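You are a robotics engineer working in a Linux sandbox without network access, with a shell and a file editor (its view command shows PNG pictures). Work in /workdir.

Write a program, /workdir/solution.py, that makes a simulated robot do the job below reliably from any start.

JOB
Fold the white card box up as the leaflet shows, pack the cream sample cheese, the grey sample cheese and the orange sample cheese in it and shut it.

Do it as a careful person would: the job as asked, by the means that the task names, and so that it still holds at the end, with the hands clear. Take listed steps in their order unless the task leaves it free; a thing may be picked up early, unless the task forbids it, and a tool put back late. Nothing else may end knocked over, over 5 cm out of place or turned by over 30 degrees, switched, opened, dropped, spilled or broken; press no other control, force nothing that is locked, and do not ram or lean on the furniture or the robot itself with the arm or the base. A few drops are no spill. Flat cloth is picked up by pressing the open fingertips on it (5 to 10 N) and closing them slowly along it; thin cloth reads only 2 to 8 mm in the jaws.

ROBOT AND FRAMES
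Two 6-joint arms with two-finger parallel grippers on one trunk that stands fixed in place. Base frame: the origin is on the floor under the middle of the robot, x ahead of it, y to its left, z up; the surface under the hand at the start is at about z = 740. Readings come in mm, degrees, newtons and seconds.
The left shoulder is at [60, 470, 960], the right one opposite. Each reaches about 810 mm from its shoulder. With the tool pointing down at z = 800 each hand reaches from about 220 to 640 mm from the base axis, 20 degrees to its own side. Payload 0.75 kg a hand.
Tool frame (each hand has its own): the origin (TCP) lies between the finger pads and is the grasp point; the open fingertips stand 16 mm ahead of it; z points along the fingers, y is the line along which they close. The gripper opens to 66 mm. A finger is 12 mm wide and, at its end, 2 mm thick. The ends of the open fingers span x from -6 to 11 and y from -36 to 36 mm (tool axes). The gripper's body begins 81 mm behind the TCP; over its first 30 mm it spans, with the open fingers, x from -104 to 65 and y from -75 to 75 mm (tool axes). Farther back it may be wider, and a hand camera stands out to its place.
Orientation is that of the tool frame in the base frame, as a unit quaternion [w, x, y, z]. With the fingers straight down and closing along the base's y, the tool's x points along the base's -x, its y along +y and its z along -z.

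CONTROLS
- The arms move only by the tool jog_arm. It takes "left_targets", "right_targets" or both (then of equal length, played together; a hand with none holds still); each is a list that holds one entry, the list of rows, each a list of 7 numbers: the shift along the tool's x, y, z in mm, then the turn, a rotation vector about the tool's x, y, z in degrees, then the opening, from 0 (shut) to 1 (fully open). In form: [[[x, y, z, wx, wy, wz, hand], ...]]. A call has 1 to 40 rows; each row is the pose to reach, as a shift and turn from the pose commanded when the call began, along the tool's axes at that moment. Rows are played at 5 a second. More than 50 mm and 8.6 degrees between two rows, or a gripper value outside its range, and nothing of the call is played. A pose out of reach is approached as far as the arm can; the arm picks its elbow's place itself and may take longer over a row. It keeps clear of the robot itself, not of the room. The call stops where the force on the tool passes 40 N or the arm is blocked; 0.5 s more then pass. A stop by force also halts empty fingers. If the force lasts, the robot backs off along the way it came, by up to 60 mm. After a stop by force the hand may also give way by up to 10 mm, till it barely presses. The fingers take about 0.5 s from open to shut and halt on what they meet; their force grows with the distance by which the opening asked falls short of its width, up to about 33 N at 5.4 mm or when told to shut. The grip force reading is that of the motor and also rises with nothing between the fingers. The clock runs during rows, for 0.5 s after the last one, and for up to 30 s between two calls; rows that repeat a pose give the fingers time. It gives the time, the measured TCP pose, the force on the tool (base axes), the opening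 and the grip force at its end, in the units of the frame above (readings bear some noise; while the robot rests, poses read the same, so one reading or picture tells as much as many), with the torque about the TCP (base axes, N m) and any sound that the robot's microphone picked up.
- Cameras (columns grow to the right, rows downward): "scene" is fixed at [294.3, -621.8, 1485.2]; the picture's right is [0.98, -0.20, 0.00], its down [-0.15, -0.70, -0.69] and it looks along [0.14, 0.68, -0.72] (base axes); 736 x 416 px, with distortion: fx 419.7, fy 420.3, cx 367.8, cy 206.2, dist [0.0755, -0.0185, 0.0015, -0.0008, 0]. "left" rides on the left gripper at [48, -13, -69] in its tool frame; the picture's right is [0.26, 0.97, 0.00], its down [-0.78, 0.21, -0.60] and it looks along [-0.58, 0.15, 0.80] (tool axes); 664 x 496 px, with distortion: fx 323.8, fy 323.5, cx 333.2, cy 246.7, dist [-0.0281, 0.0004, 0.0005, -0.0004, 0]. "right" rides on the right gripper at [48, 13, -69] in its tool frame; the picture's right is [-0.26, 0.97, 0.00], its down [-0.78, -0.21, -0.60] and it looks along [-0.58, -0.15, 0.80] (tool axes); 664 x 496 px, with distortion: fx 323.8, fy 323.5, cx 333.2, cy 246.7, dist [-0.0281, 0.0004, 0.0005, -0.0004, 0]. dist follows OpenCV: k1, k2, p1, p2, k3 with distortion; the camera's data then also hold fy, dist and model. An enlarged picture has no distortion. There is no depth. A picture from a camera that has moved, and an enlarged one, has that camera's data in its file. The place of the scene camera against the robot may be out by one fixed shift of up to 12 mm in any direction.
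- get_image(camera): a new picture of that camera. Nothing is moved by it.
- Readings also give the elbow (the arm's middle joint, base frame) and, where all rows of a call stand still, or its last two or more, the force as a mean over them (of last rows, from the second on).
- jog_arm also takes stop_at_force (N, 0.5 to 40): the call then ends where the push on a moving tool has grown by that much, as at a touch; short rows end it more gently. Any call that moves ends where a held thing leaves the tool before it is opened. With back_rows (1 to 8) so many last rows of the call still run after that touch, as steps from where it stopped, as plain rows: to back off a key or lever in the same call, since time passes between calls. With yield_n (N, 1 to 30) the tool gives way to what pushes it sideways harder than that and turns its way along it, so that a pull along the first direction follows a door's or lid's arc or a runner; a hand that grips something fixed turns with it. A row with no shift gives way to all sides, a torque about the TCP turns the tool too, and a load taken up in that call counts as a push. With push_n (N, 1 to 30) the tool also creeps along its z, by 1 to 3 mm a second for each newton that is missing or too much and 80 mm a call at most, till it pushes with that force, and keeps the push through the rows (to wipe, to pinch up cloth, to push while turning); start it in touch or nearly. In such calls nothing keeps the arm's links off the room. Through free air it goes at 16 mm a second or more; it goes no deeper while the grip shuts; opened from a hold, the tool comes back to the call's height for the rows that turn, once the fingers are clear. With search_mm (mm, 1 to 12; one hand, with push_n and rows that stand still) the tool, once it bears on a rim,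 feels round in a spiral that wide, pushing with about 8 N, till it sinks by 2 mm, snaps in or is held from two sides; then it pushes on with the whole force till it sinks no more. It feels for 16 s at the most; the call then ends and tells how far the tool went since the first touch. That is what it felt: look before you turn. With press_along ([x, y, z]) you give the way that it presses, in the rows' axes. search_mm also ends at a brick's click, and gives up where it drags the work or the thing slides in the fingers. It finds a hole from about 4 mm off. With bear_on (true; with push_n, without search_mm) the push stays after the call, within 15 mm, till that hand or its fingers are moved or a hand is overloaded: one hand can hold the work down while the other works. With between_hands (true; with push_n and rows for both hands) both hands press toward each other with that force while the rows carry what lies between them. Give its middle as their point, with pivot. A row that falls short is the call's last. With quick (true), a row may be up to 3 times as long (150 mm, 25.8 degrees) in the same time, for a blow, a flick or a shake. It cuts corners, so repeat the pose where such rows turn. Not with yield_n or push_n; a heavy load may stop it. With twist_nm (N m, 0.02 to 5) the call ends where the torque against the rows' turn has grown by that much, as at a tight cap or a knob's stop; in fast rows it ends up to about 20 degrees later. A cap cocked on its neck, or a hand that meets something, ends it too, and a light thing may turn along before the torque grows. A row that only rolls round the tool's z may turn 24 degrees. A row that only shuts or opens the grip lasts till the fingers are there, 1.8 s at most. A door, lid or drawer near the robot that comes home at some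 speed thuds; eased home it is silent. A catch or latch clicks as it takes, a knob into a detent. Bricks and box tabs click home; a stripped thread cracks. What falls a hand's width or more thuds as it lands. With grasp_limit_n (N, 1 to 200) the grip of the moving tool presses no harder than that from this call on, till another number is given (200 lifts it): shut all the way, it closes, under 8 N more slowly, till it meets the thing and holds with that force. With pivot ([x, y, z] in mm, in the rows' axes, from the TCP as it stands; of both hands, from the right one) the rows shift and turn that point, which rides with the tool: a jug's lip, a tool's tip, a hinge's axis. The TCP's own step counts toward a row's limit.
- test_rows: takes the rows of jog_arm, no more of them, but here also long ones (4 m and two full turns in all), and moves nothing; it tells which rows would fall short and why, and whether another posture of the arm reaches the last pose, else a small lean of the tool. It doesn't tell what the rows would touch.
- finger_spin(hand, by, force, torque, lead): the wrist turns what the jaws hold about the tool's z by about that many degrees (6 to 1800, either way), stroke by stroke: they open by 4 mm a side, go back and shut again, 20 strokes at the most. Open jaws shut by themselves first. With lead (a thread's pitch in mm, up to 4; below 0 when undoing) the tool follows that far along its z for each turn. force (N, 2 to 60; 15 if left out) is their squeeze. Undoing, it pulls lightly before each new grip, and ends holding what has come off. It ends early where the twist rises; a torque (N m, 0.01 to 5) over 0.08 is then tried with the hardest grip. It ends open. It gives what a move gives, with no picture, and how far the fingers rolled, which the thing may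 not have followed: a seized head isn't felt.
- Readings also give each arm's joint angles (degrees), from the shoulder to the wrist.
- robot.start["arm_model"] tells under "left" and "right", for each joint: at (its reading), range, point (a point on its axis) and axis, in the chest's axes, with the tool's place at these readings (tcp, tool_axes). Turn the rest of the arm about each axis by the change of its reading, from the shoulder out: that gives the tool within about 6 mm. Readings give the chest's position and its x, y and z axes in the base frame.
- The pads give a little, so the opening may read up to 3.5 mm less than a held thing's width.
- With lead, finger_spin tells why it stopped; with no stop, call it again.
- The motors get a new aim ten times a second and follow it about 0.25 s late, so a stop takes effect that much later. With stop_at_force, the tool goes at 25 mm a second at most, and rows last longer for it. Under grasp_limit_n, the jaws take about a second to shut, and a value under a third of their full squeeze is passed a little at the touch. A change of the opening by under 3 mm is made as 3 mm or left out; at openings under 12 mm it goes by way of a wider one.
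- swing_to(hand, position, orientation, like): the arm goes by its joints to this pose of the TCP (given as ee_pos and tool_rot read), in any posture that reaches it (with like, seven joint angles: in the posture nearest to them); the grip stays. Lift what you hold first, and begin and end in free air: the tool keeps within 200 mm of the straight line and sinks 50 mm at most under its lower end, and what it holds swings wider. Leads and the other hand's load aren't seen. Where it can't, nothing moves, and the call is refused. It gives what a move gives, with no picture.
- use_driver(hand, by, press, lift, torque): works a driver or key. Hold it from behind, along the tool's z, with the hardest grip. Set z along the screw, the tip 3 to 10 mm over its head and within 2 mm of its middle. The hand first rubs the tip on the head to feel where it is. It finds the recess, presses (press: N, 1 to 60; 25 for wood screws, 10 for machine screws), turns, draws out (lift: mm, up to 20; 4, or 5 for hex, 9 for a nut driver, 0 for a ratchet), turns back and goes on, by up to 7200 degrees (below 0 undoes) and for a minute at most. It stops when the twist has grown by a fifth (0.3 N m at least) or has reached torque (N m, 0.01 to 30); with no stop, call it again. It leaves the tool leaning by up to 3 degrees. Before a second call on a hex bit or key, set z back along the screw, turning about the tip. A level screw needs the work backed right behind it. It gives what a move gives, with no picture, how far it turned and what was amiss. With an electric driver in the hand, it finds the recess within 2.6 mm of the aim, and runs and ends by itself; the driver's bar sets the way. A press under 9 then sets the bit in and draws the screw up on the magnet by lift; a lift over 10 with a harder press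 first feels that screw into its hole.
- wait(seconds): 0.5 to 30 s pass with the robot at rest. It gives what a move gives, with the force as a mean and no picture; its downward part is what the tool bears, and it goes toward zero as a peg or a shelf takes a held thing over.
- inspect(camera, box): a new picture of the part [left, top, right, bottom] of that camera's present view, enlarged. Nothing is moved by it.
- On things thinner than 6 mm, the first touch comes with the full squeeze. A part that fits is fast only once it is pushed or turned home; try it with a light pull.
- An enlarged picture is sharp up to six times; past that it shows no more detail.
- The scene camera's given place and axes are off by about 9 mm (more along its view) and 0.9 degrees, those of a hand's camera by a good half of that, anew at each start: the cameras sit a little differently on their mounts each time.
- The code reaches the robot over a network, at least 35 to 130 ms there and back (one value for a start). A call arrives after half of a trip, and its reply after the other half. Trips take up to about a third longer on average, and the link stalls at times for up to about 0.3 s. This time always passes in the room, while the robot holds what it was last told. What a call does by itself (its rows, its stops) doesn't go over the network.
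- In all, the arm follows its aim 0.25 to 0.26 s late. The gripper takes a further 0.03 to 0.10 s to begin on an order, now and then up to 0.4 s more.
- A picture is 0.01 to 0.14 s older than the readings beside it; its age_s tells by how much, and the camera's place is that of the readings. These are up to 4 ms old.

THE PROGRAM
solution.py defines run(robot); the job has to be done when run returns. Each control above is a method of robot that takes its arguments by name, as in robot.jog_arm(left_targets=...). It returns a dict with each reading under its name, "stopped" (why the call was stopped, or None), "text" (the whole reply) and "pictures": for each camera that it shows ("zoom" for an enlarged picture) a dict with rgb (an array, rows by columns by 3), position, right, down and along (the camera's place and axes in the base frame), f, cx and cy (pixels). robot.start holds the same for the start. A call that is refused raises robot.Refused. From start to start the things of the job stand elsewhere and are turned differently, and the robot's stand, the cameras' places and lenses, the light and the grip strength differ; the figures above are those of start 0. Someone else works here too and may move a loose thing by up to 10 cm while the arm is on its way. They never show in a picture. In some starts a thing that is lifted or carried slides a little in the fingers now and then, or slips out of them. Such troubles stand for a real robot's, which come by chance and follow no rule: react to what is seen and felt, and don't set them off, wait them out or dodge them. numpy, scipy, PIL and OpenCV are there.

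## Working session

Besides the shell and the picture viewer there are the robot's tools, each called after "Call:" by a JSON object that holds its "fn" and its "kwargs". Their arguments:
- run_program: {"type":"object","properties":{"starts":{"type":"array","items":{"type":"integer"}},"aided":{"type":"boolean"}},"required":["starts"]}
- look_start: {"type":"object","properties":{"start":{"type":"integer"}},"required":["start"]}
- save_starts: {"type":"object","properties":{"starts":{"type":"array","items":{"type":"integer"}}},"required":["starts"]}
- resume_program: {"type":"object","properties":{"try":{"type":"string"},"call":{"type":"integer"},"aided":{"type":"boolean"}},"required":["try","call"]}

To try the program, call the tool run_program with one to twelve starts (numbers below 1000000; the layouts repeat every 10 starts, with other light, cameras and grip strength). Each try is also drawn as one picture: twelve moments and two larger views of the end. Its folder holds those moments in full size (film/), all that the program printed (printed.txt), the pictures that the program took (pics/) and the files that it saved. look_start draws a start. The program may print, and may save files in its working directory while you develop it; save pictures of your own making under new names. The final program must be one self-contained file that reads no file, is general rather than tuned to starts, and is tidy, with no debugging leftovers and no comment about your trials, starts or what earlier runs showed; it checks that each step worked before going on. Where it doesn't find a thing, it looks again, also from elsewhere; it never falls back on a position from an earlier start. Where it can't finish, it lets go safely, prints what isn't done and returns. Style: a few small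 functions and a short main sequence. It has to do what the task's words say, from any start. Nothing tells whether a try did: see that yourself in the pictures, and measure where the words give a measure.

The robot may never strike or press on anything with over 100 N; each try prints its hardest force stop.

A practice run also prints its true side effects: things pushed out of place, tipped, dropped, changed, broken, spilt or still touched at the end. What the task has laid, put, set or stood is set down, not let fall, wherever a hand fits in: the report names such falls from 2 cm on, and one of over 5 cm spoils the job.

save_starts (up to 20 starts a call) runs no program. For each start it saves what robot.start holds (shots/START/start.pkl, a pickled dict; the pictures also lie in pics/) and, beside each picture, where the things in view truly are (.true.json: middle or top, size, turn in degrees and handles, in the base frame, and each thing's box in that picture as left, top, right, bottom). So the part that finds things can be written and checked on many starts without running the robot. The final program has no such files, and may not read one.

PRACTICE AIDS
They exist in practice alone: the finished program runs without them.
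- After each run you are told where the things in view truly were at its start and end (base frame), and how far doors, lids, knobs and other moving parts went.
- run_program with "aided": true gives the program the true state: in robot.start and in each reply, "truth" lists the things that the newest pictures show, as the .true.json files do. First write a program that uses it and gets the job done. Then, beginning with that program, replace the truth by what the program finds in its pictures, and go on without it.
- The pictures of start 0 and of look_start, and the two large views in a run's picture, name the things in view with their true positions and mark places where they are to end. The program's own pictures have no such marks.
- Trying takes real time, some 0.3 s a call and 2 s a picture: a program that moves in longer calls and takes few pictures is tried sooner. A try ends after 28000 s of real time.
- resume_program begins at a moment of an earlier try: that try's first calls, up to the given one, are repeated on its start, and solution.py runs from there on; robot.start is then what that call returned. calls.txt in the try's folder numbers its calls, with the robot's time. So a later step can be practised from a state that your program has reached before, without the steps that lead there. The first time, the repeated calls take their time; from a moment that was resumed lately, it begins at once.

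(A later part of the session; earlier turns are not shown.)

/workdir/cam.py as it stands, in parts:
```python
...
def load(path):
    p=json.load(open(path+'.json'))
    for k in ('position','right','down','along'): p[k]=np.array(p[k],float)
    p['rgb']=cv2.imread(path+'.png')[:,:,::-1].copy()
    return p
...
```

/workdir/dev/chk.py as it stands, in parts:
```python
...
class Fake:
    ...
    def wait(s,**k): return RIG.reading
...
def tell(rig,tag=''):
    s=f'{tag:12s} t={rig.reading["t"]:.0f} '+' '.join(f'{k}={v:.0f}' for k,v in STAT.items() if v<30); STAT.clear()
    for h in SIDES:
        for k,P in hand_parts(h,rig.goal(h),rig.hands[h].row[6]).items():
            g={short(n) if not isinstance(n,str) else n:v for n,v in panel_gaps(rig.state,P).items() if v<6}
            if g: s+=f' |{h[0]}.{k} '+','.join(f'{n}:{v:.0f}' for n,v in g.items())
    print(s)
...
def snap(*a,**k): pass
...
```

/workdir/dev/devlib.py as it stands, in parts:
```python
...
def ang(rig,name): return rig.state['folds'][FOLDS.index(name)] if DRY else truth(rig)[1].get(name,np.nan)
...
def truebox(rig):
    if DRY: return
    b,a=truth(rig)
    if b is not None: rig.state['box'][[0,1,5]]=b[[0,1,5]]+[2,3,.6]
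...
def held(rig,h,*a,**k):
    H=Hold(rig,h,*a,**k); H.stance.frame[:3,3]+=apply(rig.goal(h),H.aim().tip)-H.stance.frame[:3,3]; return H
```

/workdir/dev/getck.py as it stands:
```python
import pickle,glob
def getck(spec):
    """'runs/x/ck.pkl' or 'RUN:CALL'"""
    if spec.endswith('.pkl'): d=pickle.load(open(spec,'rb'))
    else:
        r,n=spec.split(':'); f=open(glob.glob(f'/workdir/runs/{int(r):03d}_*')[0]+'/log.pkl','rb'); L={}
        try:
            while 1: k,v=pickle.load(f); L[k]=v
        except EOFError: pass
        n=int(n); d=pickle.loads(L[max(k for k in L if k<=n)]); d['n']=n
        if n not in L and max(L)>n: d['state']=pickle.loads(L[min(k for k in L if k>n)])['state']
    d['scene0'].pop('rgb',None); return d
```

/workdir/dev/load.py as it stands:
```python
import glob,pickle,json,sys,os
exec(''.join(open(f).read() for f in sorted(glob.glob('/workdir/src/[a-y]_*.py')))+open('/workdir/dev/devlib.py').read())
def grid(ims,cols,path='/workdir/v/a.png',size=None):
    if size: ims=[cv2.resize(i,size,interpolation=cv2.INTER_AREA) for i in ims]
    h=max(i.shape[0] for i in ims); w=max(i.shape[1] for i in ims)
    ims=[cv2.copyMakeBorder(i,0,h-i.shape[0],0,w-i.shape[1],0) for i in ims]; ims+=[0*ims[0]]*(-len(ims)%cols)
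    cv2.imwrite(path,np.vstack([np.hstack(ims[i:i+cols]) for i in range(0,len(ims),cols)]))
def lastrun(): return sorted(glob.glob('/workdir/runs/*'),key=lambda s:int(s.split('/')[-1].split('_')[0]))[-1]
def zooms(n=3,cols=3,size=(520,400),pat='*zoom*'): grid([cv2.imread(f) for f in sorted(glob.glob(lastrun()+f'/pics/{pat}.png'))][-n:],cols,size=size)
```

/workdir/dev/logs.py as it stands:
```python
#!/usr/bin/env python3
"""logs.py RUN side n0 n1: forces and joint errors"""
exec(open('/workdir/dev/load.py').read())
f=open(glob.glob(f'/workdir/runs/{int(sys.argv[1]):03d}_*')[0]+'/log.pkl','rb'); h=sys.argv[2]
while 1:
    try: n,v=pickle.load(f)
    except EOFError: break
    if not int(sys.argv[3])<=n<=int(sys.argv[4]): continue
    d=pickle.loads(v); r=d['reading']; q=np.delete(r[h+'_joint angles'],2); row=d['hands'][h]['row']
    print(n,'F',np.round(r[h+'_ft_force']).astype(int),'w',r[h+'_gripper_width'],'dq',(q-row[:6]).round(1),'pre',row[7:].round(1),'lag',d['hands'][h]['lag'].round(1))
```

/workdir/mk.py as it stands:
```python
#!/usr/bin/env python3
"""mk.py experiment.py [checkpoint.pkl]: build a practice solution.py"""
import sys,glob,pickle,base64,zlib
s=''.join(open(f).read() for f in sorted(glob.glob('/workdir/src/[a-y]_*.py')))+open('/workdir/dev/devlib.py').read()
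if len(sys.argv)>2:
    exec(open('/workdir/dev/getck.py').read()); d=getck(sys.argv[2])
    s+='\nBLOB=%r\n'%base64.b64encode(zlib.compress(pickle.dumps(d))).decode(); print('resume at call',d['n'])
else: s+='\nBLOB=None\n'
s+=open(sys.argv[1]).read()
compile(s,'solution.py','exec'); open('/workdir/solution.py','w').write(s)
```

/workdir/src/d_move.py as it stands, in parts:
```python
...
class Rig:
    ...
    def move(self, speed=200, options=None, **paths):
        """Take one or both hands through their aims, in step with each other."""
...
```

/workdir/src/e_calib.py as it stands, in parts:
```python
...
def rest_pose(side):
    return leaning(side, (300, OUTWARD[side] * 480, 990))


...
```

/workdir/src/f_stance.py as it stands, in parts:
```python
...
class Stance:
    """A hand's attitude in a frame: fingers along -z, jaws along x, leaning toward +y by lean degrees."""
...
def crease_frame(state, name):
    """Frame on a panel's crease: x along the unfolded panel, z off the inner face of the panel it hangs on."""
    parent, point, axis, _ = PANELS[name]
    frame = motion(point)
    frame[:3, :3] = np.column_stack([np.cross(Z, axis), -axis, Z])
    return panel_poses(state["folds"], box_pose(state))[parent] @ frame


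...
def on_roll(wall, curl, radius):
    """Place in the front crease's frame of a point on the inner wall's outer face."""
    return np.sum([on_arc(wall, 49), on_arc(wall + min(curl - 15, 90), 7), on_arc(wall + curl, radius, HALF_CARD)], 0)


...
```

Call:
{"fn": "resume_program", "kwargs": {"try": "041_start0", "call": 76, "aided": true}}

```text
start 0: the program ran to its end; ended at 340 s after 66 calls; force stops 0; side effects: none; picture: runs/042_start0/film.png
truly, at the start (base frame, mm): white card box middle [449.0, 17.0, 741.0], turned 172.0 degrees; cream sample cheese middle [337.0, 265.0, 759.0], turned 144.0 degrees; white card box inside top [448.0, 15.0, 743.0], turned 172.0 degrees; grey sample cheese middle [674.0, 209.0, 758.0], turned 148.0 degrees; orange sample cheese middle [491.0, 255.0, 757.0], turned -140.0 degrees; white card box right back ear middle [334.0, -74.0, 741.0], turned to 0.0 degrees (shut 90.0, open 0.0); white card box back wall middle [434.0, -89.0, 741.0], turned to -0.0 degrees (shut 90.0, open 0.0); white card box right side middle [348.0, 31.0, 741.0], turned to -0.0 degrees (shut 90.0, open 0.0); white card box right lid wing middle [330.0, -179.0, 741.0], turned to 0.0 degrees (shut 90.0, open 0.0); white card box lid middle [420.0, -189.0, 741.0], turned to 0.0 degrees (shut 90.0, open 0.0); white card box left back ear middle [534.0, -102.0, 741.0], turned to 0.0 degrees (shut 90.0, open 0.0); white card box inner wall middle [471.0, 177.0, 741.0], turned to 0.0 degrees (shut 90.0, open 0.0); white card box right front ear middle [363.0, 137.0, 741.0], turned to -0.0 degrees (shut 90.0, open 0.0); white card box left lid wing middle [510.0, -204.0, 741.0], turned to 0.0 degrees (shut 90.0, open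 0.0); white card box wall top middle [467.0, 149.0, 741.0], turned to -0.0 degrees (shut 90.0, open 0.0); white card box left side middle [549.0, 3.0, 741.0], turned to -0.0 degrees (shut 90.0, open 0.0)
truly, at the end (base frame, mm): white card box middle [402.0, -80.0, 741.0], turned 179.0 degrees; cream sample cheese middle [337.0, 265.0, 759.0], turned 144.0 degrees; white card box inside top [402.0, -81.0, 743.0], turned 179.0 degrees; grey sample cheese middle [674.0, 209.0, 758.0], turned 148.0 degrees; orange sample cheese middle [491.0, 255.0, 757.0], turned -140.0 degrees; white card box lid flap middle [395.0, -383.0, 742.0], turned to 0.0 degrees (shut 90.0, open 0.0); white card box right lid wing middle [306.0, -288.0, 742.0], turned to 0.2 degrees (shut 90.0, open 0.0); white card box lid middle [397.0, -287.0, 742.0], turned to -0.0 degrees (shut 90.0, open 0.0); white card box left lid wing middle [488.0, -292.0, 742.0], turned to 0.6 degrees (shut 90.0, open 0.0); white card box right back ear middle [351.0, -158.0, 766.0], turned to 88.1 degrees (shut 90.0, open 0.0); white card box back wall middle [399.0, -186.0, 742.0], turned to 0.0 degrees (shut 90.0, open 0.0); white card box left back ear middle [451.0, -167.0, 767.0], turned to 74.4 degrees (shut 90.0, open 0.0)
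truly, parts that move: white card box right back ear turns from 90 (shut) to 0 (open) degrees: 0 at the start, -48 to 172 on the way, 88.1 at the end; white card box back wall turns from 90 (shut) to 0 (open) degrees: -0 at the start, -0.2 to 3.1 on the way, 0 at the end; white card box right side turns from 90 (shut) to 0 (open) degrees: -0 at the start, -0 to 151.5 on the way, 90 at the end; white card box right lid wing turns from 90 (shut) to 0 (open) degrees: 0 at the start, 0 to 0.2 on the way, 0.2 at the end; white card box lid turns from 90 (shut) to 0 (open) degrees: 0 at the start, -0.2 to 0.1 on the way, -0 at the end; white card box left back ear turns from 90 (shut) to 0 (open) degrees: 0 at the start, -20.8 to 172 on the way, 74.4 at the end; white card box inner wall turns from 90 (shut) to 0 (open) degrees: 0 at the start, 0 to 87.9 on the way, 44.2 at the end; white card box right front ear turns from 90 (shut) to 0 (open) degrees: -0 at the start, -48 to 157.1 on the way, 87.3 at the end
 -76 741   0   1] fe+=136 |l e[ 0  0 -5] F[ 14 -13  -8] w31 |r e[ 0  1 -1] F[-4 -6 21] w8
[100] ear t=254 box [402 -76 741   0   1] fe+=81 s+=86 |l e[-2  2 -4] F[ 12 -10  -6] w40
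[106] pried t=266 box [402 -75 741   0   1] inner=10 |l e[-1  0 -1] F[  8 -14  -4] w65 |r e[0 1 0] F[-3 -3 18] w8
[110]   pinned t=275 box [403 -74 742   0   1] fe-=80 |l e[-3  3 -6] F[-3  1  4] w62 |r e[ 0 -1 -1] F[-7 -7 18] w8
[113]   top t=281 box [403 -73 742   0   1] inner=32 rim=102 |l e[ 1 -3  2] F[-7  8  7] w13 |r e[ 0  0 -1] F[-2 -6 16] w8
[116]   flat t=285 box [403 -73 742   0   1] fe+=93 inner=29 rim=131 fe-=93 |l e[ 1  1 -2] F[-8  7  7] w12 |r e[-1 -1  2] F[ 9  7 -4] w8
[118] curled t=298 box [402 -80 741   0   0] inner=15 fe-=85 fe+=81 rim=80 |l e[1 2 0] F[10 -7 -6] w26 |r e[-1 -2  3] F[ 5  4 -4] w8
[123]   lifted t=307 box [400 -79 746   3   0] inner=9 rim=71 front=28 be+=83 back=3 s+=88 s-=90 |l e[ 0  5 -1] F[-12  22   1] w2 |r e[2 1 1] F[-4 -3 20] w6
[125]   let go t=314 box [401 -80 741   0  -1] be+=76 back=0 be-=88 front=13 |l e[-3  0 -1] F[-2  0 -6] w50 |r e[4 0 0] F[-1 -1 16] w7
[127]   under t=319 box [401 -80 741   0  -1]  |l e[ 1  2 -2] F[-8  8  4] w66
[128]   62 t=320 box [401 -80 741   0  -1] front=65 fe+=86 fe-=88 s+=84 s-=89 |l e[ 1  0 -1] F[  0   5 -10] w66
[129]   87 t=322 box [401 -80 741   0  -1] front=90 fe+=98 fe-=90 |l e[ 2  0 -1] F[-8 16  4] w66
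[130]   65 0.3 t=323 box [402 -81 741   0  -1] fe-=97 |l e[ 2 -1 -3] F[6 0 3] w45 |r e[ 5 -1 -1] F[ 0 -7 18] w7
[131]   85 0.8 t=324 box [402 -81 741   0  -1] rim=76 inner=15 fe-=91 |l e[-2 -2 -3] F[-9 18  1] w42 |r e[ 4 -1 -1] F[-3 -9 17] w7
[132]   100 1.3 t=325 box [402 -81 741   0  -1] rim=92 inner=18 fe+=93 s+=90 |l e[-3 -2 -5] F[-8 16  3] w39 |r e[ 5 -1 -1] F[-1 -5 18] w7
[133]   115 0.5 t=327 box [402 -81 741   0  -1] rim=98 inner=39 fe+=91 |l e[ -4   3 -11] F[-11  15   5] w37 |r e[ 5  0 -1] F[-3 -3 18] w7
[134]   130 0.2 t=327 box [402 -81 741   0  -1] inner=48 |l e[ -6   1 -10] F[ 1 -3  6] w33
[135]   145 0.2 t=328 box [402 -81 741   0  -1] inner=59 |l e[ -6   0 -11] F[ 12 -21  -1] w27 |r e[ 4  0 -1] F[-2 -3 17] w7
[136]   160 1.1 t=329 box [402 -80 741   0  -1] inner=63 |l e[-6 -3 -7] F[ 14 -22   0] w23 |r e[4 0 0] F[-2 -3 17] w7
[137]   172 2.2 t=330 box [402 -80 741   0  -1] inner=81 rim=84 |l e[-6 -4 -5] F[ 13 -24  -2] w18
[138]   pinch t=332 box [402 -80 741   0  -1] inner=88 rim=80 |l e[-7 -5 -2] F[  9 -15  -3] w17
[139] done t=334 box [402 -80 741   0  -1]  |l e[-1  0 -4] F[-1  0 -6] w30
```

```bash
cd /workdir; cut -c1-175 runs/042_start0/printed.txt | head -13; python3 dev/logs.py 42 left 130 139; python3 - <<'E'
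exec(open('/workdir/dev/load.py').read())
f=open('runs/042_start0/log.pkl','rb')
while 1:
    try: n,v=pickle.load(f)
    except EOFError: break
    if n in(137,138): d=pickle.loads(v); print(n,d['reading']['left_finger_force'],[(t['name'][15:],t.get('now')) for t in d['reading']['truth']])
zooms(1,1,(900,700))
E
```

```text
[79]   pinched t=212 box [402 -76 741   0   0] be-=172 s-=94 s+=85 fe-=-25 fe+=-8 be+=-8 |l e[ 0  0 -1] F[-2  0 17] w8 |r e[ 4 -3  1] F[4 0 3] w8
[80]   nudged t=213 box [402 -76 741   0   0] be-=140 s-=85 |r e[-2  3  3] F[ 6  6 -9] w31
[81] ear t=215 box [402 -76 741   0   0] be-=91 s-=88 |r e[1 0 4] F[ 7  5 -7] w40
[84]   pinched t=221 box [402 -76 741   0   0] be+=172 s+=90 |l e[ 0  1 -1] F[-3  0 18] w8 |r e[ 0 -2  0] F[-12  -9   7] w7
[85]   nudged t=222 box [402 -76 741   0   0] be+=141 |l e[ 0  0 -1] F[ 1 -3 17] w8 |r e[0 2 1] F[10  6 -7] w29
[86] ear t=224 box [402 -76 741   0   0] be+=91 s+=86 |r e[ 0 -2  1] F[10  5 -6] w40
[93]   pinched t=242 box [403 -77 741   0   0] fe-=157 s-=91 |l e[ 3  1 -1] F[-7  8  3] w20 |r e[ 1 -1 -1] F[-2 -4 20] w8
[94]   nudged t=244 box [403 -77 741   0   0] fe-=139 s-=80 |l e[-3 -2  1] F[  6 -10  -7] w31
[95] ear t=245 box [403 -77 741   0   0] fe-=85 s-=82 |l e[-1  0  1] F[ 6 -8 -7] w40 |r e[ 1 -1  0] F[-6 -7 18] w8
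[98]   pinched t=251 box [403 -77 741   0   0] fe+=153 s+=90 |l e[ 2  3 -3] F[-12  14   5] w22 |r e[ 1 -1 -1] F[-2 -3 21] w8
[99]   nudged t=252 box [402 -76 741   0   1] fe+=136 |l e[ 0  0 -5] F[ 14 -13  -8] w31 |r e[ 0  1 -1] F[-4 -6 21] w8
[100] ear t=254 box [402 -76 741   0   1] fe+=81 s+=86 |l e[-2  2 -4] F[ 12 -10  -6] w40
[106] pried t=266 box [402 -75 741   0   1] inner=10 |l e[-1  0 -1] F[  8 -14  -4] w65 |r e[0 1 0] F[-3 -3 18] w8
130 F [6 0 3] w 44.6 dq [ 0.   0.7 -0.3  0.8 -0.4  0.2] pre [ 1.9 -0.1 -0.3  1.5 -0.2  0.1] lag [-0.2  0.9  0.6  0.2 -0.3 -0.5]
131 F [-9 18  1] w 42.2 dq [ 0.   0.3  0.6  1.2 -1.1 -0.2] pre [ 1.9 -0.1 -0.3  1.8 -1.   0.1] lag [ 0.2  0.9 -0.6 -0.2  0.3  0.5]
132 F [-8 16  3] w 39.4 dq [ 0.2  0.2  0.7  0.6 -1.1 -0.1] pre [ 1.1  0.4  0.1  0.8 -0.5  0. ] lag [ 0.2  0.9 -0.6 -0.2  0.3  0.5]
133 F [-11  15   5] w 36.7 dq [ 0.2  0.3  1.4 -0.1 -0.9  0.2] pre [-0.1  1.1  0.7 -0.2  0.2 -0. ] lag [ 0.2  0.9 -0.6 -0.2  0.3  0.5]
134 F [ 1 -3  6] w 32.9 dq [ 0.5  0.9  0.2 -0.3  0.1  0.5] pre [-0.2  1.3  0.8 -0.3  0.3 -0. ] lag [ 0.   0.4  0.6 -0.2 -0.3  0.3]
135 F [ 12 -21  -1] w 27.2 dq [ 0.5  1.3 -0.3 -0.1  0.2  0. ] pre [-0.1  1.1  0.6 -0.2  0.2 -0. ] lag [-0.2 -0.7  0.6 -0.2 -0.3 -0. ]
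136 F [ 14 -22   0] w 22.7 dq [ 0.6  0.9 -0.2 -0.  -0.2 -0.1] pre [-0.1  0.7  0.4 -0.1  0.1 -0. ] lag [-0.2 -0.9  0.6 -0.2 -0.3 -0.4]
137 F [ 13 -24  -2] w 18.5 dq [ 0.6  0.2  0.6  0.2 -0.9 -0.3] pre [-0.4  0.4  0.3 -0.4  0.3 -0. ] lag [-0.2 -0.9  0.6 -0.2 -0.3 -0.5]
138 F [  9 -15  -3] w 16.9 dq [ 0.7  0.1  0.2  0.2 -0.6 -0.3] pre [0. 0. 0. 0. 0. 0.] lag [-0.2 -0.9  0.6 -0.2 -0.3 -0.5]
139 F [-1  0 -6] w 29.9 dq [ 0.1  0.7 -0.4 -0.2  0.2 -0.5] pre [0. 0. 0. 0. 0. 0.] lag [-0.2 -0.9 -0.6 -0.2  0.3 -0.5]
137 27.1 [('', None), ('eese', None), ('inside', None), ('ese', None), ('heese', None), ('inner wall', 80.9), ('front wall', 88.6), ('wall top', 84.2), ('right front ear', 89.5), ('left front ear', 89.5), ('left back ear', 74.4), ('back wall', 0.2), ('right back ear', 88.1), ('left side', 90.0), ('right side', 90.0), ('lid', -0.2)]
138 21.7 [('', None), ('eese', None), ('inside', None), ('ese', None), ('heese', None), ('inner wall', 87.8), ('front wall', 88.7), ('wall top', 79.7), ('right front ear', 89.5), ('left front ear', 89.5), ('left back ear', 74.4), ('back wall', 0.2), ('right back ear', 88.1), ('left side', 90.0), ('right side', 90.0), ('lid', -0.2)]
```

View /workdir/v/a.png

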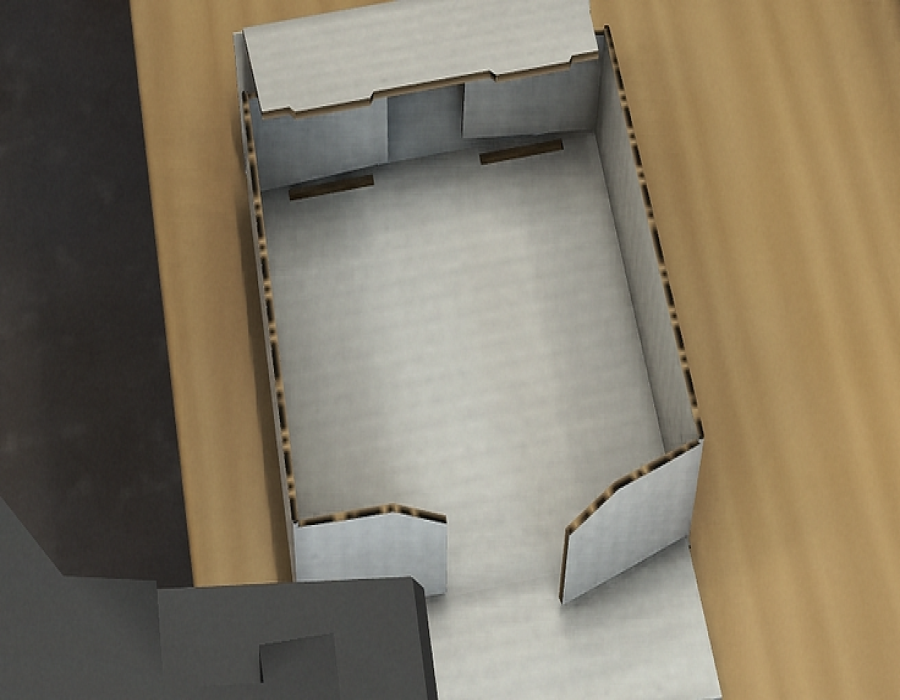

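```bash
cd /workdir; python3 - <<'E'
exec(open('/workdir/dev/load.py').read())
f=open('runs/042_start0/log.pkl','rb')
while 1:
    try: n,v=pickle.load(f)
    except EOFError: break
    if n in(79,84,93,104,105,122,123,*range(130,139)):
        d=pickle.loads(v); h='left' if n>90 else 'right'; print(n,'F',d['reading'][h+'_finger_force'],'w',d['reading'][h+'_gripper_width'],'asked',d['hands'][h]['row'][6].round(1))
print(d['reading']['text'][:900])
E
```

```text
79 F 17.9 w 7.8 asked 7.0
84 F 21.2 w 7.4 asked 7.0
93 F 1.2 w 20.2 asked 22.0
104 F 13.0 w 58.7 asked 0.0
105 F 11.6 w 55.1 asked 0.0
122 F 32.7 w 1.8 asked 0.0
123 F 33.3 w 1.8 asked 0.0
130 F 1.1 w 44.6 asked 43.9
131 F 2.5 w 42.2 asked 41.3
132 F 0.8 w 39.4 asked 38.9
133 F 1.5 w 36.7 asked 36.3
134 F 1.3 w 32.9 asked 32.4
135 F 1.1 w 27.2 asked 26.9
136 F 16.4 w 22.7 asked 20.2
137 F 27.1 w 18.5 asked 14.2
138 F 21.7 w 16.9 asked 0.0
t: 331.9
left_ee_pos: [396.2, -6.7, 770.7]
left_tool_rot: [0.012, 0.014, 1.0, 0.01]
left_ft_force: [8.8, -15.1, -2.9]
left_mean force: [11.19, -18.81, -2.64]
left_ft_torque: [-0.47, 0.05, 0.01]
left_gripper_width: 16.9
left_finger_force: 21.7
left_joint angles: [55.4, 62.5, 0.0, 42.0, -1.8, 75.6, 54.2]
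left_elbow: [226.9, 227.8, 1045.9]
right_ee_pos: [402.8, -130.7, 756.1]
right_tool_rot: [-0.149, 0.662, 0.719, 0.149]
right_ft_force: [-1.5, -1.1, 14.2]
right_mean force: [-1.42, -1.57, 14.95]
right_ft_torque: [0.15, -0.05, -0.14]
right_gripper_width: 7.0
right_finger_force: 0.1
right_joint angles: [36.6, 37.7, 0.0, 100.4, 38.0, 33.6, 91.3]
right_elbow: [244.8, -332.9, 1160.8]
left joints allow a turn about the tool's z of: [230.0, -120.0]
right joints allow a turn about the tool's z of: [80.0, -260.0]
chest position: [-0.1, 0.2, 959.9]
chest axes: [[1.0, 0.0, 0.0002], [0.0, 1.0, 0.0], [-0
```

```bash
cd /workdir; cat > dev/e24.py <<'E'
def main(rig):
    hold=held(rig,'right',(0,-50),26,1); truebox(rig)
    rig.move(right=[hold.aim(0,0),hold.aim(60,0,short=0),hold.aim(110,0,short=60)]); tell(rig,'holder off'); truebox(rig)
    st=Stance(crease_frame(rig.state,'front'),0,1)
    def aim(x,z,roll=0,grip=None,back=2): return st.aim(x,z,-1,back-x,roll,grip=grip)
    def say(t): tell(rig,t+f" f={rig.reading['left_finger_force']} w={rig.reading['left_gripper_width']}")
    for roll in (0,-12,-12):
        rig.move(left=[aim(-38,80,back=10),aim(-38,32,back=8)])
        rig.move(40,left=[aim(*on_roll(90,c,39)) for c in (140,152,163)]); say('163')
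        rig.move(40,{'grasp_limit_n':60},left=[aim(-14,9,grip=0)]*8); say('shut')
        if roll: rig.move(40,left=[aim(-12,10,r,grip=0,back=0) for r in (roll/3,roll*2/3,roll,roll,roll)]); say('rolled')
        rig.reading=rig.robot.wait(seconds=4); say('wait')
        rig.move(80,{'grasp_limit_n':200},left=[aim(-24,12,back=8),aim(-24,80,back=8)]); say('free'); snap(rig,130); truebox(rig)
E
dev/ck dev/e24.py 42:139 | cut -c1-200 | head -7; ./mk.py dev/e24.py 42:139
```

```text
163 f=9 w=60 t=338 lq1=24 
shut f=9 w=60 t=340 lq1=26 
wait f=9 w=60 t=340  
free f=9 w=60 t=342 lq1=26
163 f=9 w=60 t=345 lq1=24 
shut f=9 w=60 t=347 lq1=26 
rolled f=9 w=60 t=348   
resume at call 139
```

Call:
{"fn": "resume_program", "kwargs": {"try": "042_start0", "call": 139, "aided": true}}

```text
start 0: the program ran to its end; ended at 375 s after 21 calls; force stops 0; side effects: none; picture: runs/043_start0/film.png
truly, at the start (base frame, mm): white card box middle [449.0, 17.0, 741.0], turned 172.0 degrees; cream sample cheese middle [337.0, 265.0, 759.0], turned 144.0 degrees; white card box inside top [448.0, 15.0, 743.0], turned 172.0 degrees; grey sample cheese middle [674.0, 209.0, 758.0], turned 148.0 degrees; orange sample cheese middle [491.0, 255.0, 757.0], turned -140.0 degrees; white card box right back ear middle [334.0, -74.0, 741.0], turned to 0.0 degrees (shut 90.0, open 0.0); white card box back wall middle [434.0, -89.0, 741.0], turned to -0.0 degrees (shut 90.0, open 0.0); white card box right side middle [348.0, 31.0, 741.0], turned to -0.0 degrees (shut 90.0, open 0.0); white card box right lid wing middle [330.0, -179.0, 741.0], turned to 0.0 degrees (shut 90.0, open 0.0); white card box lid middle [420.0, -189.0, 741.0], turned to 0.0 degrees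 (shut 90.0, open 0.0); white card box left back ear middle [534.0, -102.0, 741.0], turned to 0.0 degrees (shut 90.0, open 0.0); white card box inner wall middle [471.0, 177.0, 741.0], turned to 0.0 degrees (shut 90.0, open 0.0); white card box right front ear middle [363.0, 137.0, 741.0], turned to -0.0 degrees (shut 90.0, open 0.0); white card box left lid wing middle [510.0, -204.0, 741.0], turned to 0.0 degrees (shut 90.0, open 0.0); white card box wall top middle [467.0, 149.0, 741.0], turned to -0.0 degrees (shut 90.0, open 0.0); white card box left side middle [549.0, 3.0, 741.0], turned to -0.0 degrees (shut 90.0, open 0.0)
truly, at the end (base frame, mm): white card box middle [409.0, -129.0, 742.0], turned 179.0 degrees; cream sample cheese middle [337.0, 265.0, 759.0], turned 144.0 degrees; white card box inside top [409.0, -131.0, 743.0], turned 179.0 degrees; grey sample cheese middle [674.0, 209.0, 758.0], turned 148.0 degrees; white card box inner wall middle [413.0, -4.0, 783.0], turned to 23.9 degrees (shut 90.0, open 0.0); white card box wall top middle [413.0, 1.0, 756.0], turned to 66.5 degrees (shut 90.0, open 0.0); white card box right front ear middle [364.0, -47.0, 766.0], turned to 84.5 degrees (shut 90.0, open 0.0); white card box front wall middle [412.0, -23.0, 747.0], turned to 13.1 degrees (shut 90.0, open 0.0); white card box left front ear middle [461.0, -47.0, 768.0], turned to 80.5 degrees (shut 90.0, open 0.0); white card box right back ear middle [359.0, -207.0, 766.0], turned to 87.6 degrees (shut 90.0, open 0.0); white card box left back ear middle [459.0, -216.0, 768.0], turned to 74.7 degrees (shut 90.0, open 0.0); white card box back wall middle [407.0, -235.0, 742.0], turned to -0.0 degrees (shut 90.0, open 0.0); white card box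 right side middle [333.0, -127.0, 766.0], turned to 90.6 degrees (shut 90.0, open 0.0); white card box left side middle [488.0, -131.0, 766.0], turned to 85.9 degrees (shut 90.0, open 0.0); white card box lid middle [404.0, -336.0, 741.0], turned to 0.0 degrees (shut 90.0, open 0.0); white card box right lid wing middle [313.0, -337.0, 742.0], turned to 0.2 degrees (shut 90.0, open 0.0)
truly, parts that move: white card box right back ear turns from 90 (shut) to 0 (open) degrees: 0 at the start, -25 to 172 on the way, 87.6 at the end; white card box back wall turns from 90 (shut) to 0 (open) degrees: -0 at the start, -1.6 to 3.1 on the way, -0 at the end; white card box right side turns from 90 (shut) to 0 (open) degrees: -0 at the start, -0 to 94.2 on the way, 90.6 at the end; white card box right lid wing turns from 90 (shut) to 0 (open) degrees: 0 at the start, 0 to 0.2 on the way, 0.2 at the end; white card box lid turns from 90 (shut) to 0 (open) degrees: 0 at the start, -0.7 to 0.2 on the way, 0 at the end; white card box left back ear turns from 90 (shut) to 0 (open) degrees: 0 at the start, -8 to 172 on the way, 74.7 at the end; white card box inner wall turns from 90 (shut) to 0 (open) degrees: 0 at the start, 0 to 87.9 on the way, 23.9 at the end; white card box right front ear turns from 90 (shut) to 0 (open) degrees: -0 at the start, -25 to 157.1 on the way, 84.5 at the end
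[140] holder off t=335 box [401 -80 741   0  -1] inner=44 rim=72 front=51 fe+=86 fe-=87 be+=74 be-=88 s-=90 s+=88 |l e[ 0  0 -3] F[-1  0 -5] w30 |r e[2 0 4] F[ 8  6 -3] w8
[142] 163 f=24.4 w=29.2 t=338 box [404 -95 745   3  -2] inner=18 rim=98 front=48 fe+=88 s+=91 back=-2 |l e[ 4 -8 35] F[ 3 -8 19] w29 |r e[1 0 4] F[ 8  5 -3] w8
[143] shut f=32.7 w=7.7 t=341 box [ 408 -117  742    0    1] inner=39 front=-0 rim=90 fe+=81 fe-=85 s+=86 |l e[ 5 -9 28] F[  7 -11  14] w8 |r e[ 0 -1  4] F[ 7  5 -3] w8
[144] wait f=32.6 w=7.7 t=345 box [ 409 -117  742    0    1] inner=41 rim=88 |l e[ 5 -8 28] F[ 5 -9 14] w8
[145] free f=0.0 w=31.7 t=347 box [ 408 -117  742    0    1] rim=75 front=14 |l e[ 0  1 -6] F[ 0 -1 -6] w32
[148] 163 f=0.2 w=21.8 t=350 box [ 408 -129  742    0    1] rim=72 front=7 |l e[-1  0 -4] F[ 14 -23  -5] w22 |r e[ 0 -1  5] F[ 4  2 -3] w8
[149] shut f=32.8 w=2.6 t=352 box [ 405 -136  742    0   -1] inner=20 front=4 |l e[-1 -1 -1] F[ 14 -20   0] w3
[150] rolled f=33.0 w=2.4 t=354 box [ 405 -135  742    0   -1] inner=14 rim=67 front=2 |l e[-1  0 -3] F[ 12 -16   0] w2
[151] wait f=33.2 w=2.3 t=358 box [ 405 -135  742    0   -1]  |l e[-1  0 -2] F[ 10 -14   0] w2
[152] free f=0.0 w=31.7 t=361 box [ 406 -129  742    0   -1] inner=28 rim=64 front=13 |l e[-1  0 -3] F[ 3 -2 -4] w32
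[155] 163 f=0.7 w=21.8 t=364 box [ 407 -131  742    0   -1] front=9 |l e[-2  0 -5] F[ 14 -22  -5] w22
[156] shut f=32.8 w=2.3 t=366 box [ 407 -136  742    0   -1] inner=13 rim=78 front=5 |l e[-2 -1 -2] F[ 13 -20   1] w2
[157] rolled f=32.6 w=2.2 t=368 box [ 408 -135  742    0   -1] inner=10 rim=70 front=3 |l e[-1  0 -3] F[ 11 -16   0] w2 |r e[ 0 -1  6] F[ 3  2 -2] w8
[158] wait f=32.8 w=2.2 t=372 box [ 408 -135  742    0   -1]  |l e[-1  0 -2] F[  9 -13   1] w2 |r e[-1 -2  6] F[ 2  2 -1] w8
[159] free f=0.0 w=31.6 t=374 box [ 409 -129  742    0   -1] inner=24 rim=66 front=13 |l e[-1  1 -4] F[ 1  0 -6] w32 |r e[-1 -1  6] F[ 2  2 -2] w8
```

```bash
cd /workdir; cat > dev/e24.py <<'E'
def main(rig):
    hold=held(rig,'right',(0,-50),26,1); truebox(rig)
    st=Stance(crease_frame(rig.state,'front'),0,1)
    def aim(x,z,roll=0,grip=None,back=1): return st.aim(x,z,-1,back-x,roll,grip=grip)
    def say(t): tell(rig,t+f" f={rig.reading['left_finger_force']} w={rig.reading['left_gripper_width']}")
    rig.move(40,left=[aim(-24,18),aim(-24,14),aim(-21,11)]); say('low')
    rig.move(40,{'grasp_limit_n':60},left=[aim(-14,10,grip=0)]*8); say('shut')
    rig.reading=rig.robot.wait(seconds=4); say('wait')
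    if rig.reading['left_gripper_width']>11:
        roll=-12
        rig.move(40,left=[aim(-12,11,r,grip=0,back=0) for r in (roll/3,roll*2/3,roll,roll,roll)]); say('rolled')
        rig.reading=rig.robot.wait(seconds=4); say('wait')
    rig.move(80,{'grasp_limit_n':200},left=[aim(-24,12,back=8),aim(-24,80,back=8)]); say('free')
    rig.move(right=[hold.aim(0,0),hold.aim(60,0,short=0),hold.aim(110,0,short=60)]); rig.move(left=[rest_pose('left')],right=[rest_pose('right')]); snap(rig,130); tell(rig)
E
./mk.py dev/e24.py 42:136
```

```text
resume at call 136
```

Call:
{"fn": "resume_program", "kwargs": {"try": "042_start0", "call": 136, "aided": true}}

```text
start 0: the program ran to its end; ended at 352 s after 9 calls; force stops 0; side effects: none; picture: runs/044_start0/film.png
truly, at the start (base frame, mm): white card box middle [449.0, 17.0, 741.0], turned 172.0 degrees; cream sample cheese middle [337.0, 265.0, 759.0], turned 144.0 degrees; white card box inside top [448.0, 15.0, 743.0], turned 172.0 degrees; grey sample cheese middle [674.0, 209.0, 758.0], turned 148.0 degrees; orange sample cheese middle [491.0, 255.0, 757.0], turned -140.0 degrees; white card box right back ear middle [334.0, -74.0, 741.0], turned to 0.0 degrees (shut 90.0, open 0.0); white card box back wall middle [434.0, -89.0, 741.0], turned to -0.0 degrees (shut 90.0, open 0.0); white card box right side middle [348.0, 31.0, 741.0], turned to -0.0 degrees (shut 90.0, open 0.0); white card box right lid wing middle [330.0, -179.0, 741.0], turned to 0.0 degrees (shut 90.0, open 0.0); white card box lid middle [420.0, -189.0, 741.0], turned to 0.0 degrees (shut 90.0, open 0.0); white card box left back ear middle [534.0, -102.0, 741.0], turned to 0.0 degrees (shut 90.0, open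 0.0); white card box inner wall middle [471.0, 177.0, 741.0], turned to 0.0 degrees (shut 90.0, open 0.0); white card box right front ear middle [363.0, 137.0, 741.0], turned to -0.0 degrees (shut 90.0, open 0.0); white card box left lid wing middle [510.0, -204.0, 741.0], turned to 0.0 degrees (shut 90.0, open 0.0); white card box wall top middle [467.0, 149.0, 741.0], turned to -0.0 degrees (shut 90.0, open 0.0); white card box left side middle [549.0, 3.0, 741.0], turned to -0.0 degrees (shut 90.0, open 0.0)
truly, at the end (base frame, mm): white card box middle [401.0, -81.0, 741.0], turned 178.0 degrees; cream sample cheese middle [337.0, 265.0, 759.0], turned 144.0 degrees; white card box inside top [401.0, -83.0, 743.0], turned 178.0 degrees; grey sample cheese middle [674.0, 209.0, 758.0], turned 148.0 degrees; orange sample cheese middle [491.0, 255.0, 757.0], turned -140.0 degrees; white card box lid flap middle [392.0, -384.0, 741.0], turned to 0.0 degrees (shut 90.0, open 0.0); white card box right lid wing middle [304.0, -288.0, 742.0], turned to 0.2 degrees (shut 90.0, open 0.0); white card box lid middle [395.0, -288.0, 742.0], turned to -0.1 degrees (shut 90.0, open 0.0); white card box left lid wing middle [486.0, -294.0, 742.0], turned to 0.6 degrees (shut 90.0, open 0.0); white card box right back ear middle [350.0, -158.0, 766.0], turned to 88.2 degrees (shut 90.0, open 0.0); white card box back wall middle [398.0, -187.0, 742.0], turned to 0.1 degrees (shut 90.0, open 0.0); white card box left back ear middle [449.0, -168.0, 766.0], turned to 74.4 degrees (shut 90.0, open 0.0)
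truly, parts that move: white card box right back ear turns from 90 (shut) to 0 (open) degrees: 0 at the start, -25 to 172 on the way, 88.2 at the end; white card box back wall turns from 90 (shut) to 0 (open) degrees: -0 at the start, -0.2 to 3.1 on the way, 0.1 at the end; white card box right side turns from 90 (shut) to 0 (open) degrees: -0 at the start, -0 to 94.2 on the way, 89.9 at the end; white card box right lid wing turns from 90 (shut) to 0 (open) degrees: 0 at the start, 0 to 0.2 on the way, 0.2 at the end; white card box lid turns from 90 (shut) to 0 (open) degrees: 0 at the start, -0.2 to 0.1 on the way, -0.1 at the end; white card box left back ear turns from 90 (shut) to 0 (open) degrees: 0 at the start, -8 to 172 on the way, 74.4 at the end; white card box inner wall turns from 90 (shut) to 0 (open) degrees: 0 at the start, 0 to 107.4 on the way, 106.4 at the end; white card box right front ear turns from 90 (shut) to 0 (open) degrees: -0 at the start, -25 to 157.1 on the way, 89.6 at the end
[137] low f=12.8 w=22.7 t=330 box [402 -80 741   0  -1] inner=62 front=89 rim=97 fe-=90 fe+=90 be+=74 be-=88 s+=90 s-=90 |l e[-5 -2  4] F[  5 -11   9] w23 |r e[ 4  0 -1] F[-2 -2 16] w7
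[138] shut f=26.7 w=18.8 t=333 box [402 -81 741   0  -1] inner=79 rim=85 |l e[-5 -3  5] F[  9 -15   2] w19 |r e[ 5  0 -1] F[-2 -2 17] w7
[139] wait f=24.7 w=18.1 t=337 box [402 -81 741   0  -1] inner=82 rim=83
[140] rolled f=32.8 w=11.8 t=339 box [402 -81 741   0  -1] inner=107 rim=70 |l e[-4  0  6] F[-1 -2  3] w12
[141] wait f=32.9 w=11.8 t=344 box [402 -81 741   0  -1] 
[142] free f=0.1 w=31.8 t=346 box [402 -81 741   0  -1]  |l e[-1  2 -5] F[ 1 -2 -6] w32
[145]  t=351 box [401 -81 741   0  -2]
```

```bash
cd /workdir; python3 - <<'E'
exec(open('/workdir/dev/load.py').read())
f=open('runs/044_start0/log.pkl','rb')
while 1:
    try: n,v=pickle.load(f)
    except EOFError: break
    d=pickle.loads(v)
    if n in(140,142): print(n,[k for k in d['reading'] if not k.startswith(('left','right'))],repr(d['reading']['text'][-230:]),[(t['name'][15:],t.get('now')) for t in d['reading']['truth'] if 'now' in t])
zooms(1,1,(800,620))
E
```

```text
140 ['stopped', 'text', 't', 'chest position', 'chest axes', 'truth'] "0.3, 37.9, 33.6, 91.3]\nright_elbow: [245.1, -332.9, 1160.8]\nleft joints allow a turn about the tool's z of: [220.0, -120.0]\nchest position: [-0.2, -0.0, 960.0]\nchest axes: [[1.0, 0.0, 0.0004], [0.0, 1.0, 0.0], [-0.0004, 0.0, 1.0]]" [('front wall', 89.6), ('inner wall', 107.4), ('wall top', 69.5), ('right front ear', 89.6), ('left front ear', 89.6), ('left back ear', 74.4), ('back wall', 0.1), ('right back ear', 88.1), ('left side', 89.3), ('right side', 90.0), ('lid', -0.1)]
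142 ['stopped', 'text', 't', 'chest position', 'chest axes', 'truth'] "0.3, 37.9, 33.6, 91.3]\nright_elbow: [245.1, -332.9, 1160.8]\nleft joints allow a turn about the tool's z of: [230.0, -120.0]\nchest position: [-0.1, -0.0, 960.0]\nchest axes: [[1.0, 0.0, 0.0002], [0.0, 1.0, 0.0], [-0.0002, 0.0, 1.0]]" [('wall top', 70.0), ('left back ear', 74.4), ('back wall', 0.1), ('right back ear', 88.1), ('inner wall', 106.7), ('front wall', 89.6), ('right front ear', 89.6), ('left front ear', 89.6), ('left side', 89.2), ('right side', 90.0), ('lid', -0.1)]
```

View /workdir/v/a.png

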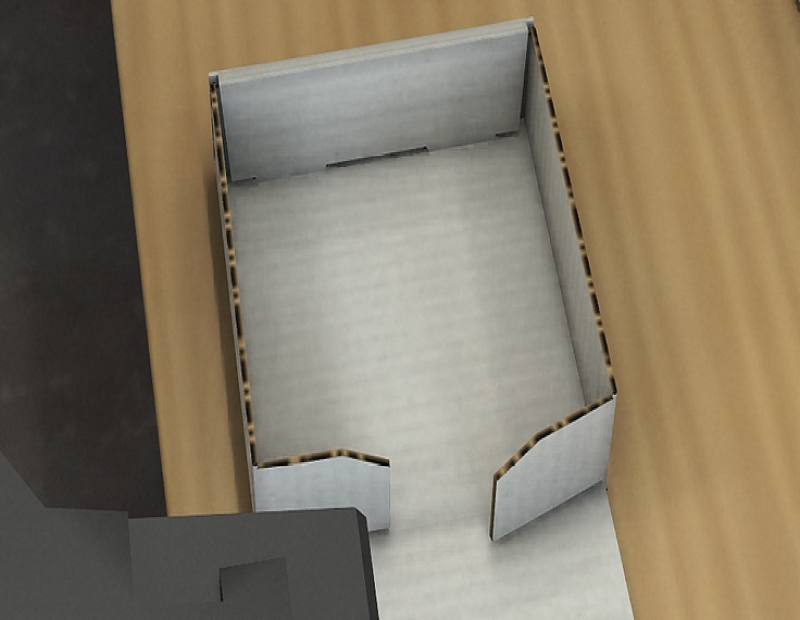

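```bash
cd /workdir; cat > dev/e24.py <<'E'
def main(rig):
    hold=held(rig,'right',(0,-50),26,1); truebox(rig)
    st=Stance(crease_frame(rig.state,'front'),0,1)
    def aim(x,z,roll=0,grip=None,back=1): return st.aim(x,z,-1,back-x,roll,grip=grip)
    def say(t): tell(rig,t+f" f={rig.reading['left_finger_force']} w={rig.reading['left_gripper_width']} {ang(rig,'rim')} {ang(rig,'inner')}")
    for k in range(2):
        rig.move(80,left=[aim(-18,9,3,back=10)]); 
        rig.move(40,left=[aim(-9,9,3,grip=0)]*6); say('shut')
        rig.move(40,left=[aim(-9,10,r,grip=0) for r in (1,-1,-3,-5,-7,-7)]); say('rolled')
        rig.move(80,left=[aim(-18,10,-3,back=10)]); say('open')
    rig.move(80,left=[aim(-18,70,0,back=10)])
    top=lambda z,f: st.aim(-4,z,0,4,0,0,(0,0,-f))
    rig.move(left=[top(70,0)]*3+[top(58,0)]); 
    for f in (6,12,18):
        rig.move(40,left=[top(51,f)]*2); say(f'press {f}')
    rig.move(left=[top(90,0)]); say('off')
    rig.move(right=[hold.aim(0,0),hold.aim(60,0,short=0),hold.aim(110,0,short=60)]); rig.move(left=[rest_pose('left')],right=[rest_pose('right')]); snap(rig,130); tell(rig)
E
./mk.py dev/e24.py 44:142
```

```text
resume at call 142
```

Call:
{"fn": "resume_program", "kwargs": {"try": "044_start0", "call": 142, "aided": true}}

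```text
start 0: the program ran to its end; ended at 371 s after 17 calls; force stops 0; side effects: none; picture: runs/045_start0/film.png
truly, at the start (base frame, mm): white card box middle [449.0, 17.0, 741.0], turned 172.0 degrees; cream sample cheese middle [337.0, 265.0, 759.0], turned 144.0 degrees; white card box inside top [448.0, 15.0, 743.0], turned 172.0 degrees; grey sample cheese middle [674.0, 209.0, 758.0], turned 148.0 degrees; orange sample cheese middle [491.0, 255.0, 757.0], turned -140.0 degrees; white card box right back ear middle [334.0, -74.0, 741.0], turned to 0.0 degrees (shut 90.0, open 0.0); white card box back wall middle [434.0, -89.0, 741.0], turned to -0.0 degrees (shut 90.0, open 0.0); white card box right side middle [348.0, 31.0, 741.0], turned to -0.0 degrees (shut 90.0, open 0.0); white card box right lid wing middle [330.0, -179.0, 741.0], turned to 0.0 degrees (shut 90.0, open 0.0); white card box lid middle [420.0, -189.0, 741.0], turned to 0.0 degrees (shut 90.0, open 0.0); white card box left back ear middle [534.0, -102.0, 741.0], turned to 0.0 degrees (shut 90.0, open 0.0); white card box inner wall middle [471.0, 177.0, 741.0], turned to 0.0 degrees (shut 90.0, open 0.0); white card box right front ear middle [363.0, 137.0, 741.0], turned to -0.0 degrees (shut 90.0, open 0.0); white card box left lid wing middle [510.0, -204.0, 741.0], turned to 0.0 degrees (shut 90.0, open 0.0); white card box wall top middle [467.0, 149.0, 741.0], turned to -0.0 degrees (shut 90.0, open 0.0); white card box left side middle [549.0, 3.0, 741.0], turned to -0.0 degrees (shut 90.0, open 0.0)
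truly, at the end (base frame, mm): white card box middle [401.0, -80.0, 741.0], turned 179.0 degrees; cream sample cheese middle [337.0, 265.0, 759.0], turned 144.0 degrees; white card box inside top [400.0, -82.0, 743.0], turned 179.0 degrees; grey sample cheese middle [674.0, 209.0, 758.0], turned 148.0 degrees; orange sample cheese middle [491.0, 255.0, 757.0], turned -140.0 degrees; white card box lid flap middle [393.0, -384.0, 741.0], turned to 0.0 degrees (shut 90.0, open 0.0); white card box right lid wing middle [304.0, -288.0, 742.0], turned to 0.2 degrees (shut 90.0, open 0.0); white card box lid middle [395.0, -287.0, 742.0], turned to -0.1 degrees (shut 90.0, open 0.0); white card box left lid wing middle [486.0, -293.0, 742.0], turned to 0.5 degrees (shut 90.0, open 0.0); white card box right back ear middle [349.0, -158.0, 766.0], turned to 88.1 degrees (shut 90.0, open 0.0); white card box back wall middle [398.0, -186.0, 742.0], turned to 0.1 degrees (shut 90.0, open 0.0); white card box left back ear middle [449.0, -167.0, 766.0], turned to 74.4 degrees (shut 90.0, open 0.0)
truly, parts that move: white card box right back ear turns from 90 (shut) to 0 (open) degrees: 0 at the start, 0 to 88.1 on the way, 88.1 at the end; white card box back wall turns from 90 (shut) to 0 (open) degrees: -0 at the start, -0 to 0.2 on the way, 0.1 at the end; white card box right side turns from 90 (shut) to 0 (open) degrees: -0 at the start, -0 to 90 on the way, 89.6 at the end; white card box right lid wing turns from 90 (shut) to 0 (open) degrees: 0 at the start, 0 to 0.2 on the way, 0.2 at the end; white card box lid turns from 90 (shut) to 0 (open) degrees: 0 at the start, -0.2 to 0 on the way, -0.1 at the end; white card box left back ear turns from 90 (shut) to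 0 (open) degrees: 0 at the start, 0 to 74.4 on the way, 74.4 at the end; white card box inner wall turns from 90 (shut) to 0 (open) degrees: 0 at the start, 0 to 112 on the way, 57.4 at the end; white card box right front ear turns from 90 (shut) to 0 (open) degrees: -0 at the start, -0 to -0 on the way, -0 at the end
[144] shut f=32.9 w=8.4 69.5 110.6 t=350 box [402 -81 741   0  -2] inner=111 front=90 rim=70 be+=74 be-=88 s+=89 s-=90 |l e[ 2 -1  1] F[-12  18   6] w8 |r e[ 5 -1 -1] F[-1 -2 18] w7
[145] rolled f=32.6 w=9.2 68.1 111.9 t=352 box [402 -81 741   0  -1]  |l e[1 0 0] F[ 15 -22  -6] w9 |r e[ 5  0 -1] F[-1 -1 17] w7
[146] open f=0.6 w=28.4 81.4 85.0 t=352 box [402 -81 741   0  -1] inner=85 rim=81 |l e[-1 -1  0] F[-10  15   4] w28
[148] shut f=32.9 w=8.5 69.4 110.7 t=355 box [402 -80 741   0  -1] front=90 inner=111 rim=69 |l e[-1  0 -1] F[0 1 6] w8
[149] rolled f=32.7 w=9.0 68.0 112.0 t=357 box [402 -80 741   0  -1] 
[150] open f=0.5 w=28.1 81.5 84.8 t=358 box [402 -80 741   0  -1] inner=85 rim=82 |l e[-1 -1  0] F[-10  16   4] w28
[153] press 6 f=0.1 w=4.0 86.4 58.6 t=362 box [402 -80 741   0  -1] rim=86 inner=59 |l e[ 0 -1  1] F[ 3 -4 13] w4
[154] press 12 f=0.1 w=3.6 94.4 58.6 t=363 box [402 -80 741   0  -1] rim=94 |l e[ 0 -2  0] F[-2  3 16] w4
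[155] press 18 f=0.0 w=3.8 96.4 58.6 t=364 box [402 -80 741   0  -1] rim=96
[156] off f=0.1 w=4.0 72.1 57.4 t=365 box [402 -80 741   0  -1] rim=72 front=84 |l e[1 0 1] F[ 13 -17  -2] w4 |r e[5 0 0] F[ 0 -1 16] w7
[159]  t=371 box [401 -80 741   0  -1]
```

```bash
cd /workdir; cat > dev/e24.py <<'E'
def main(rig):
    hold=held(rig,'right',(0,-50),26,1); truebox(rig)
    st=Stance(crease_frame(rig.state,'front'),0,1)
    def aim(x,z,roll=0,grip=None,back=1,f=0): return st.aim(x,z,-1,back-x,roll,0,(0,0,-f),grip=grip)
    def say(t): tell(rig,t+f" f={rig.reading['left_finger_force']} w={rig.reading['left_gripper_width']} {ang(rig,'front')} {ang(rig,'rim')} {ang(rig,'inner')}")
    rig.move(40,left=[aim(-9,9,3,grip=0,f=f) for f in (5,10,15,15)]); say('push')
    rig.move(40,left=[aim(-9,9,r,grip=0,f=15) for r in (5,7,9,11,11)]); say('rolled')
    for g in (20,12,8,5):
        rig.move(40,{'grasp_limit_n':g},left=[aim(-9,9,6,grip=0,f=10)]*4); say(f'limit {g}')
    rig.move(80,left=[aim(-18,10,0,back=10)]); say('open')
    rig.move(80,left=[aim(-18,70,0,back=10)])
    rig.move(right=[hold.aim(0,0),hold.aim(60,0,short=0),hold.aim(110,0,short=60)]); rig.move(left=[rest_pose('left')],right=[rest_pose('right')]); snap(rig,130); tell(rig)
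E
./mk.py dev/e24.py 45:144
```

```text
resume at call 144
```

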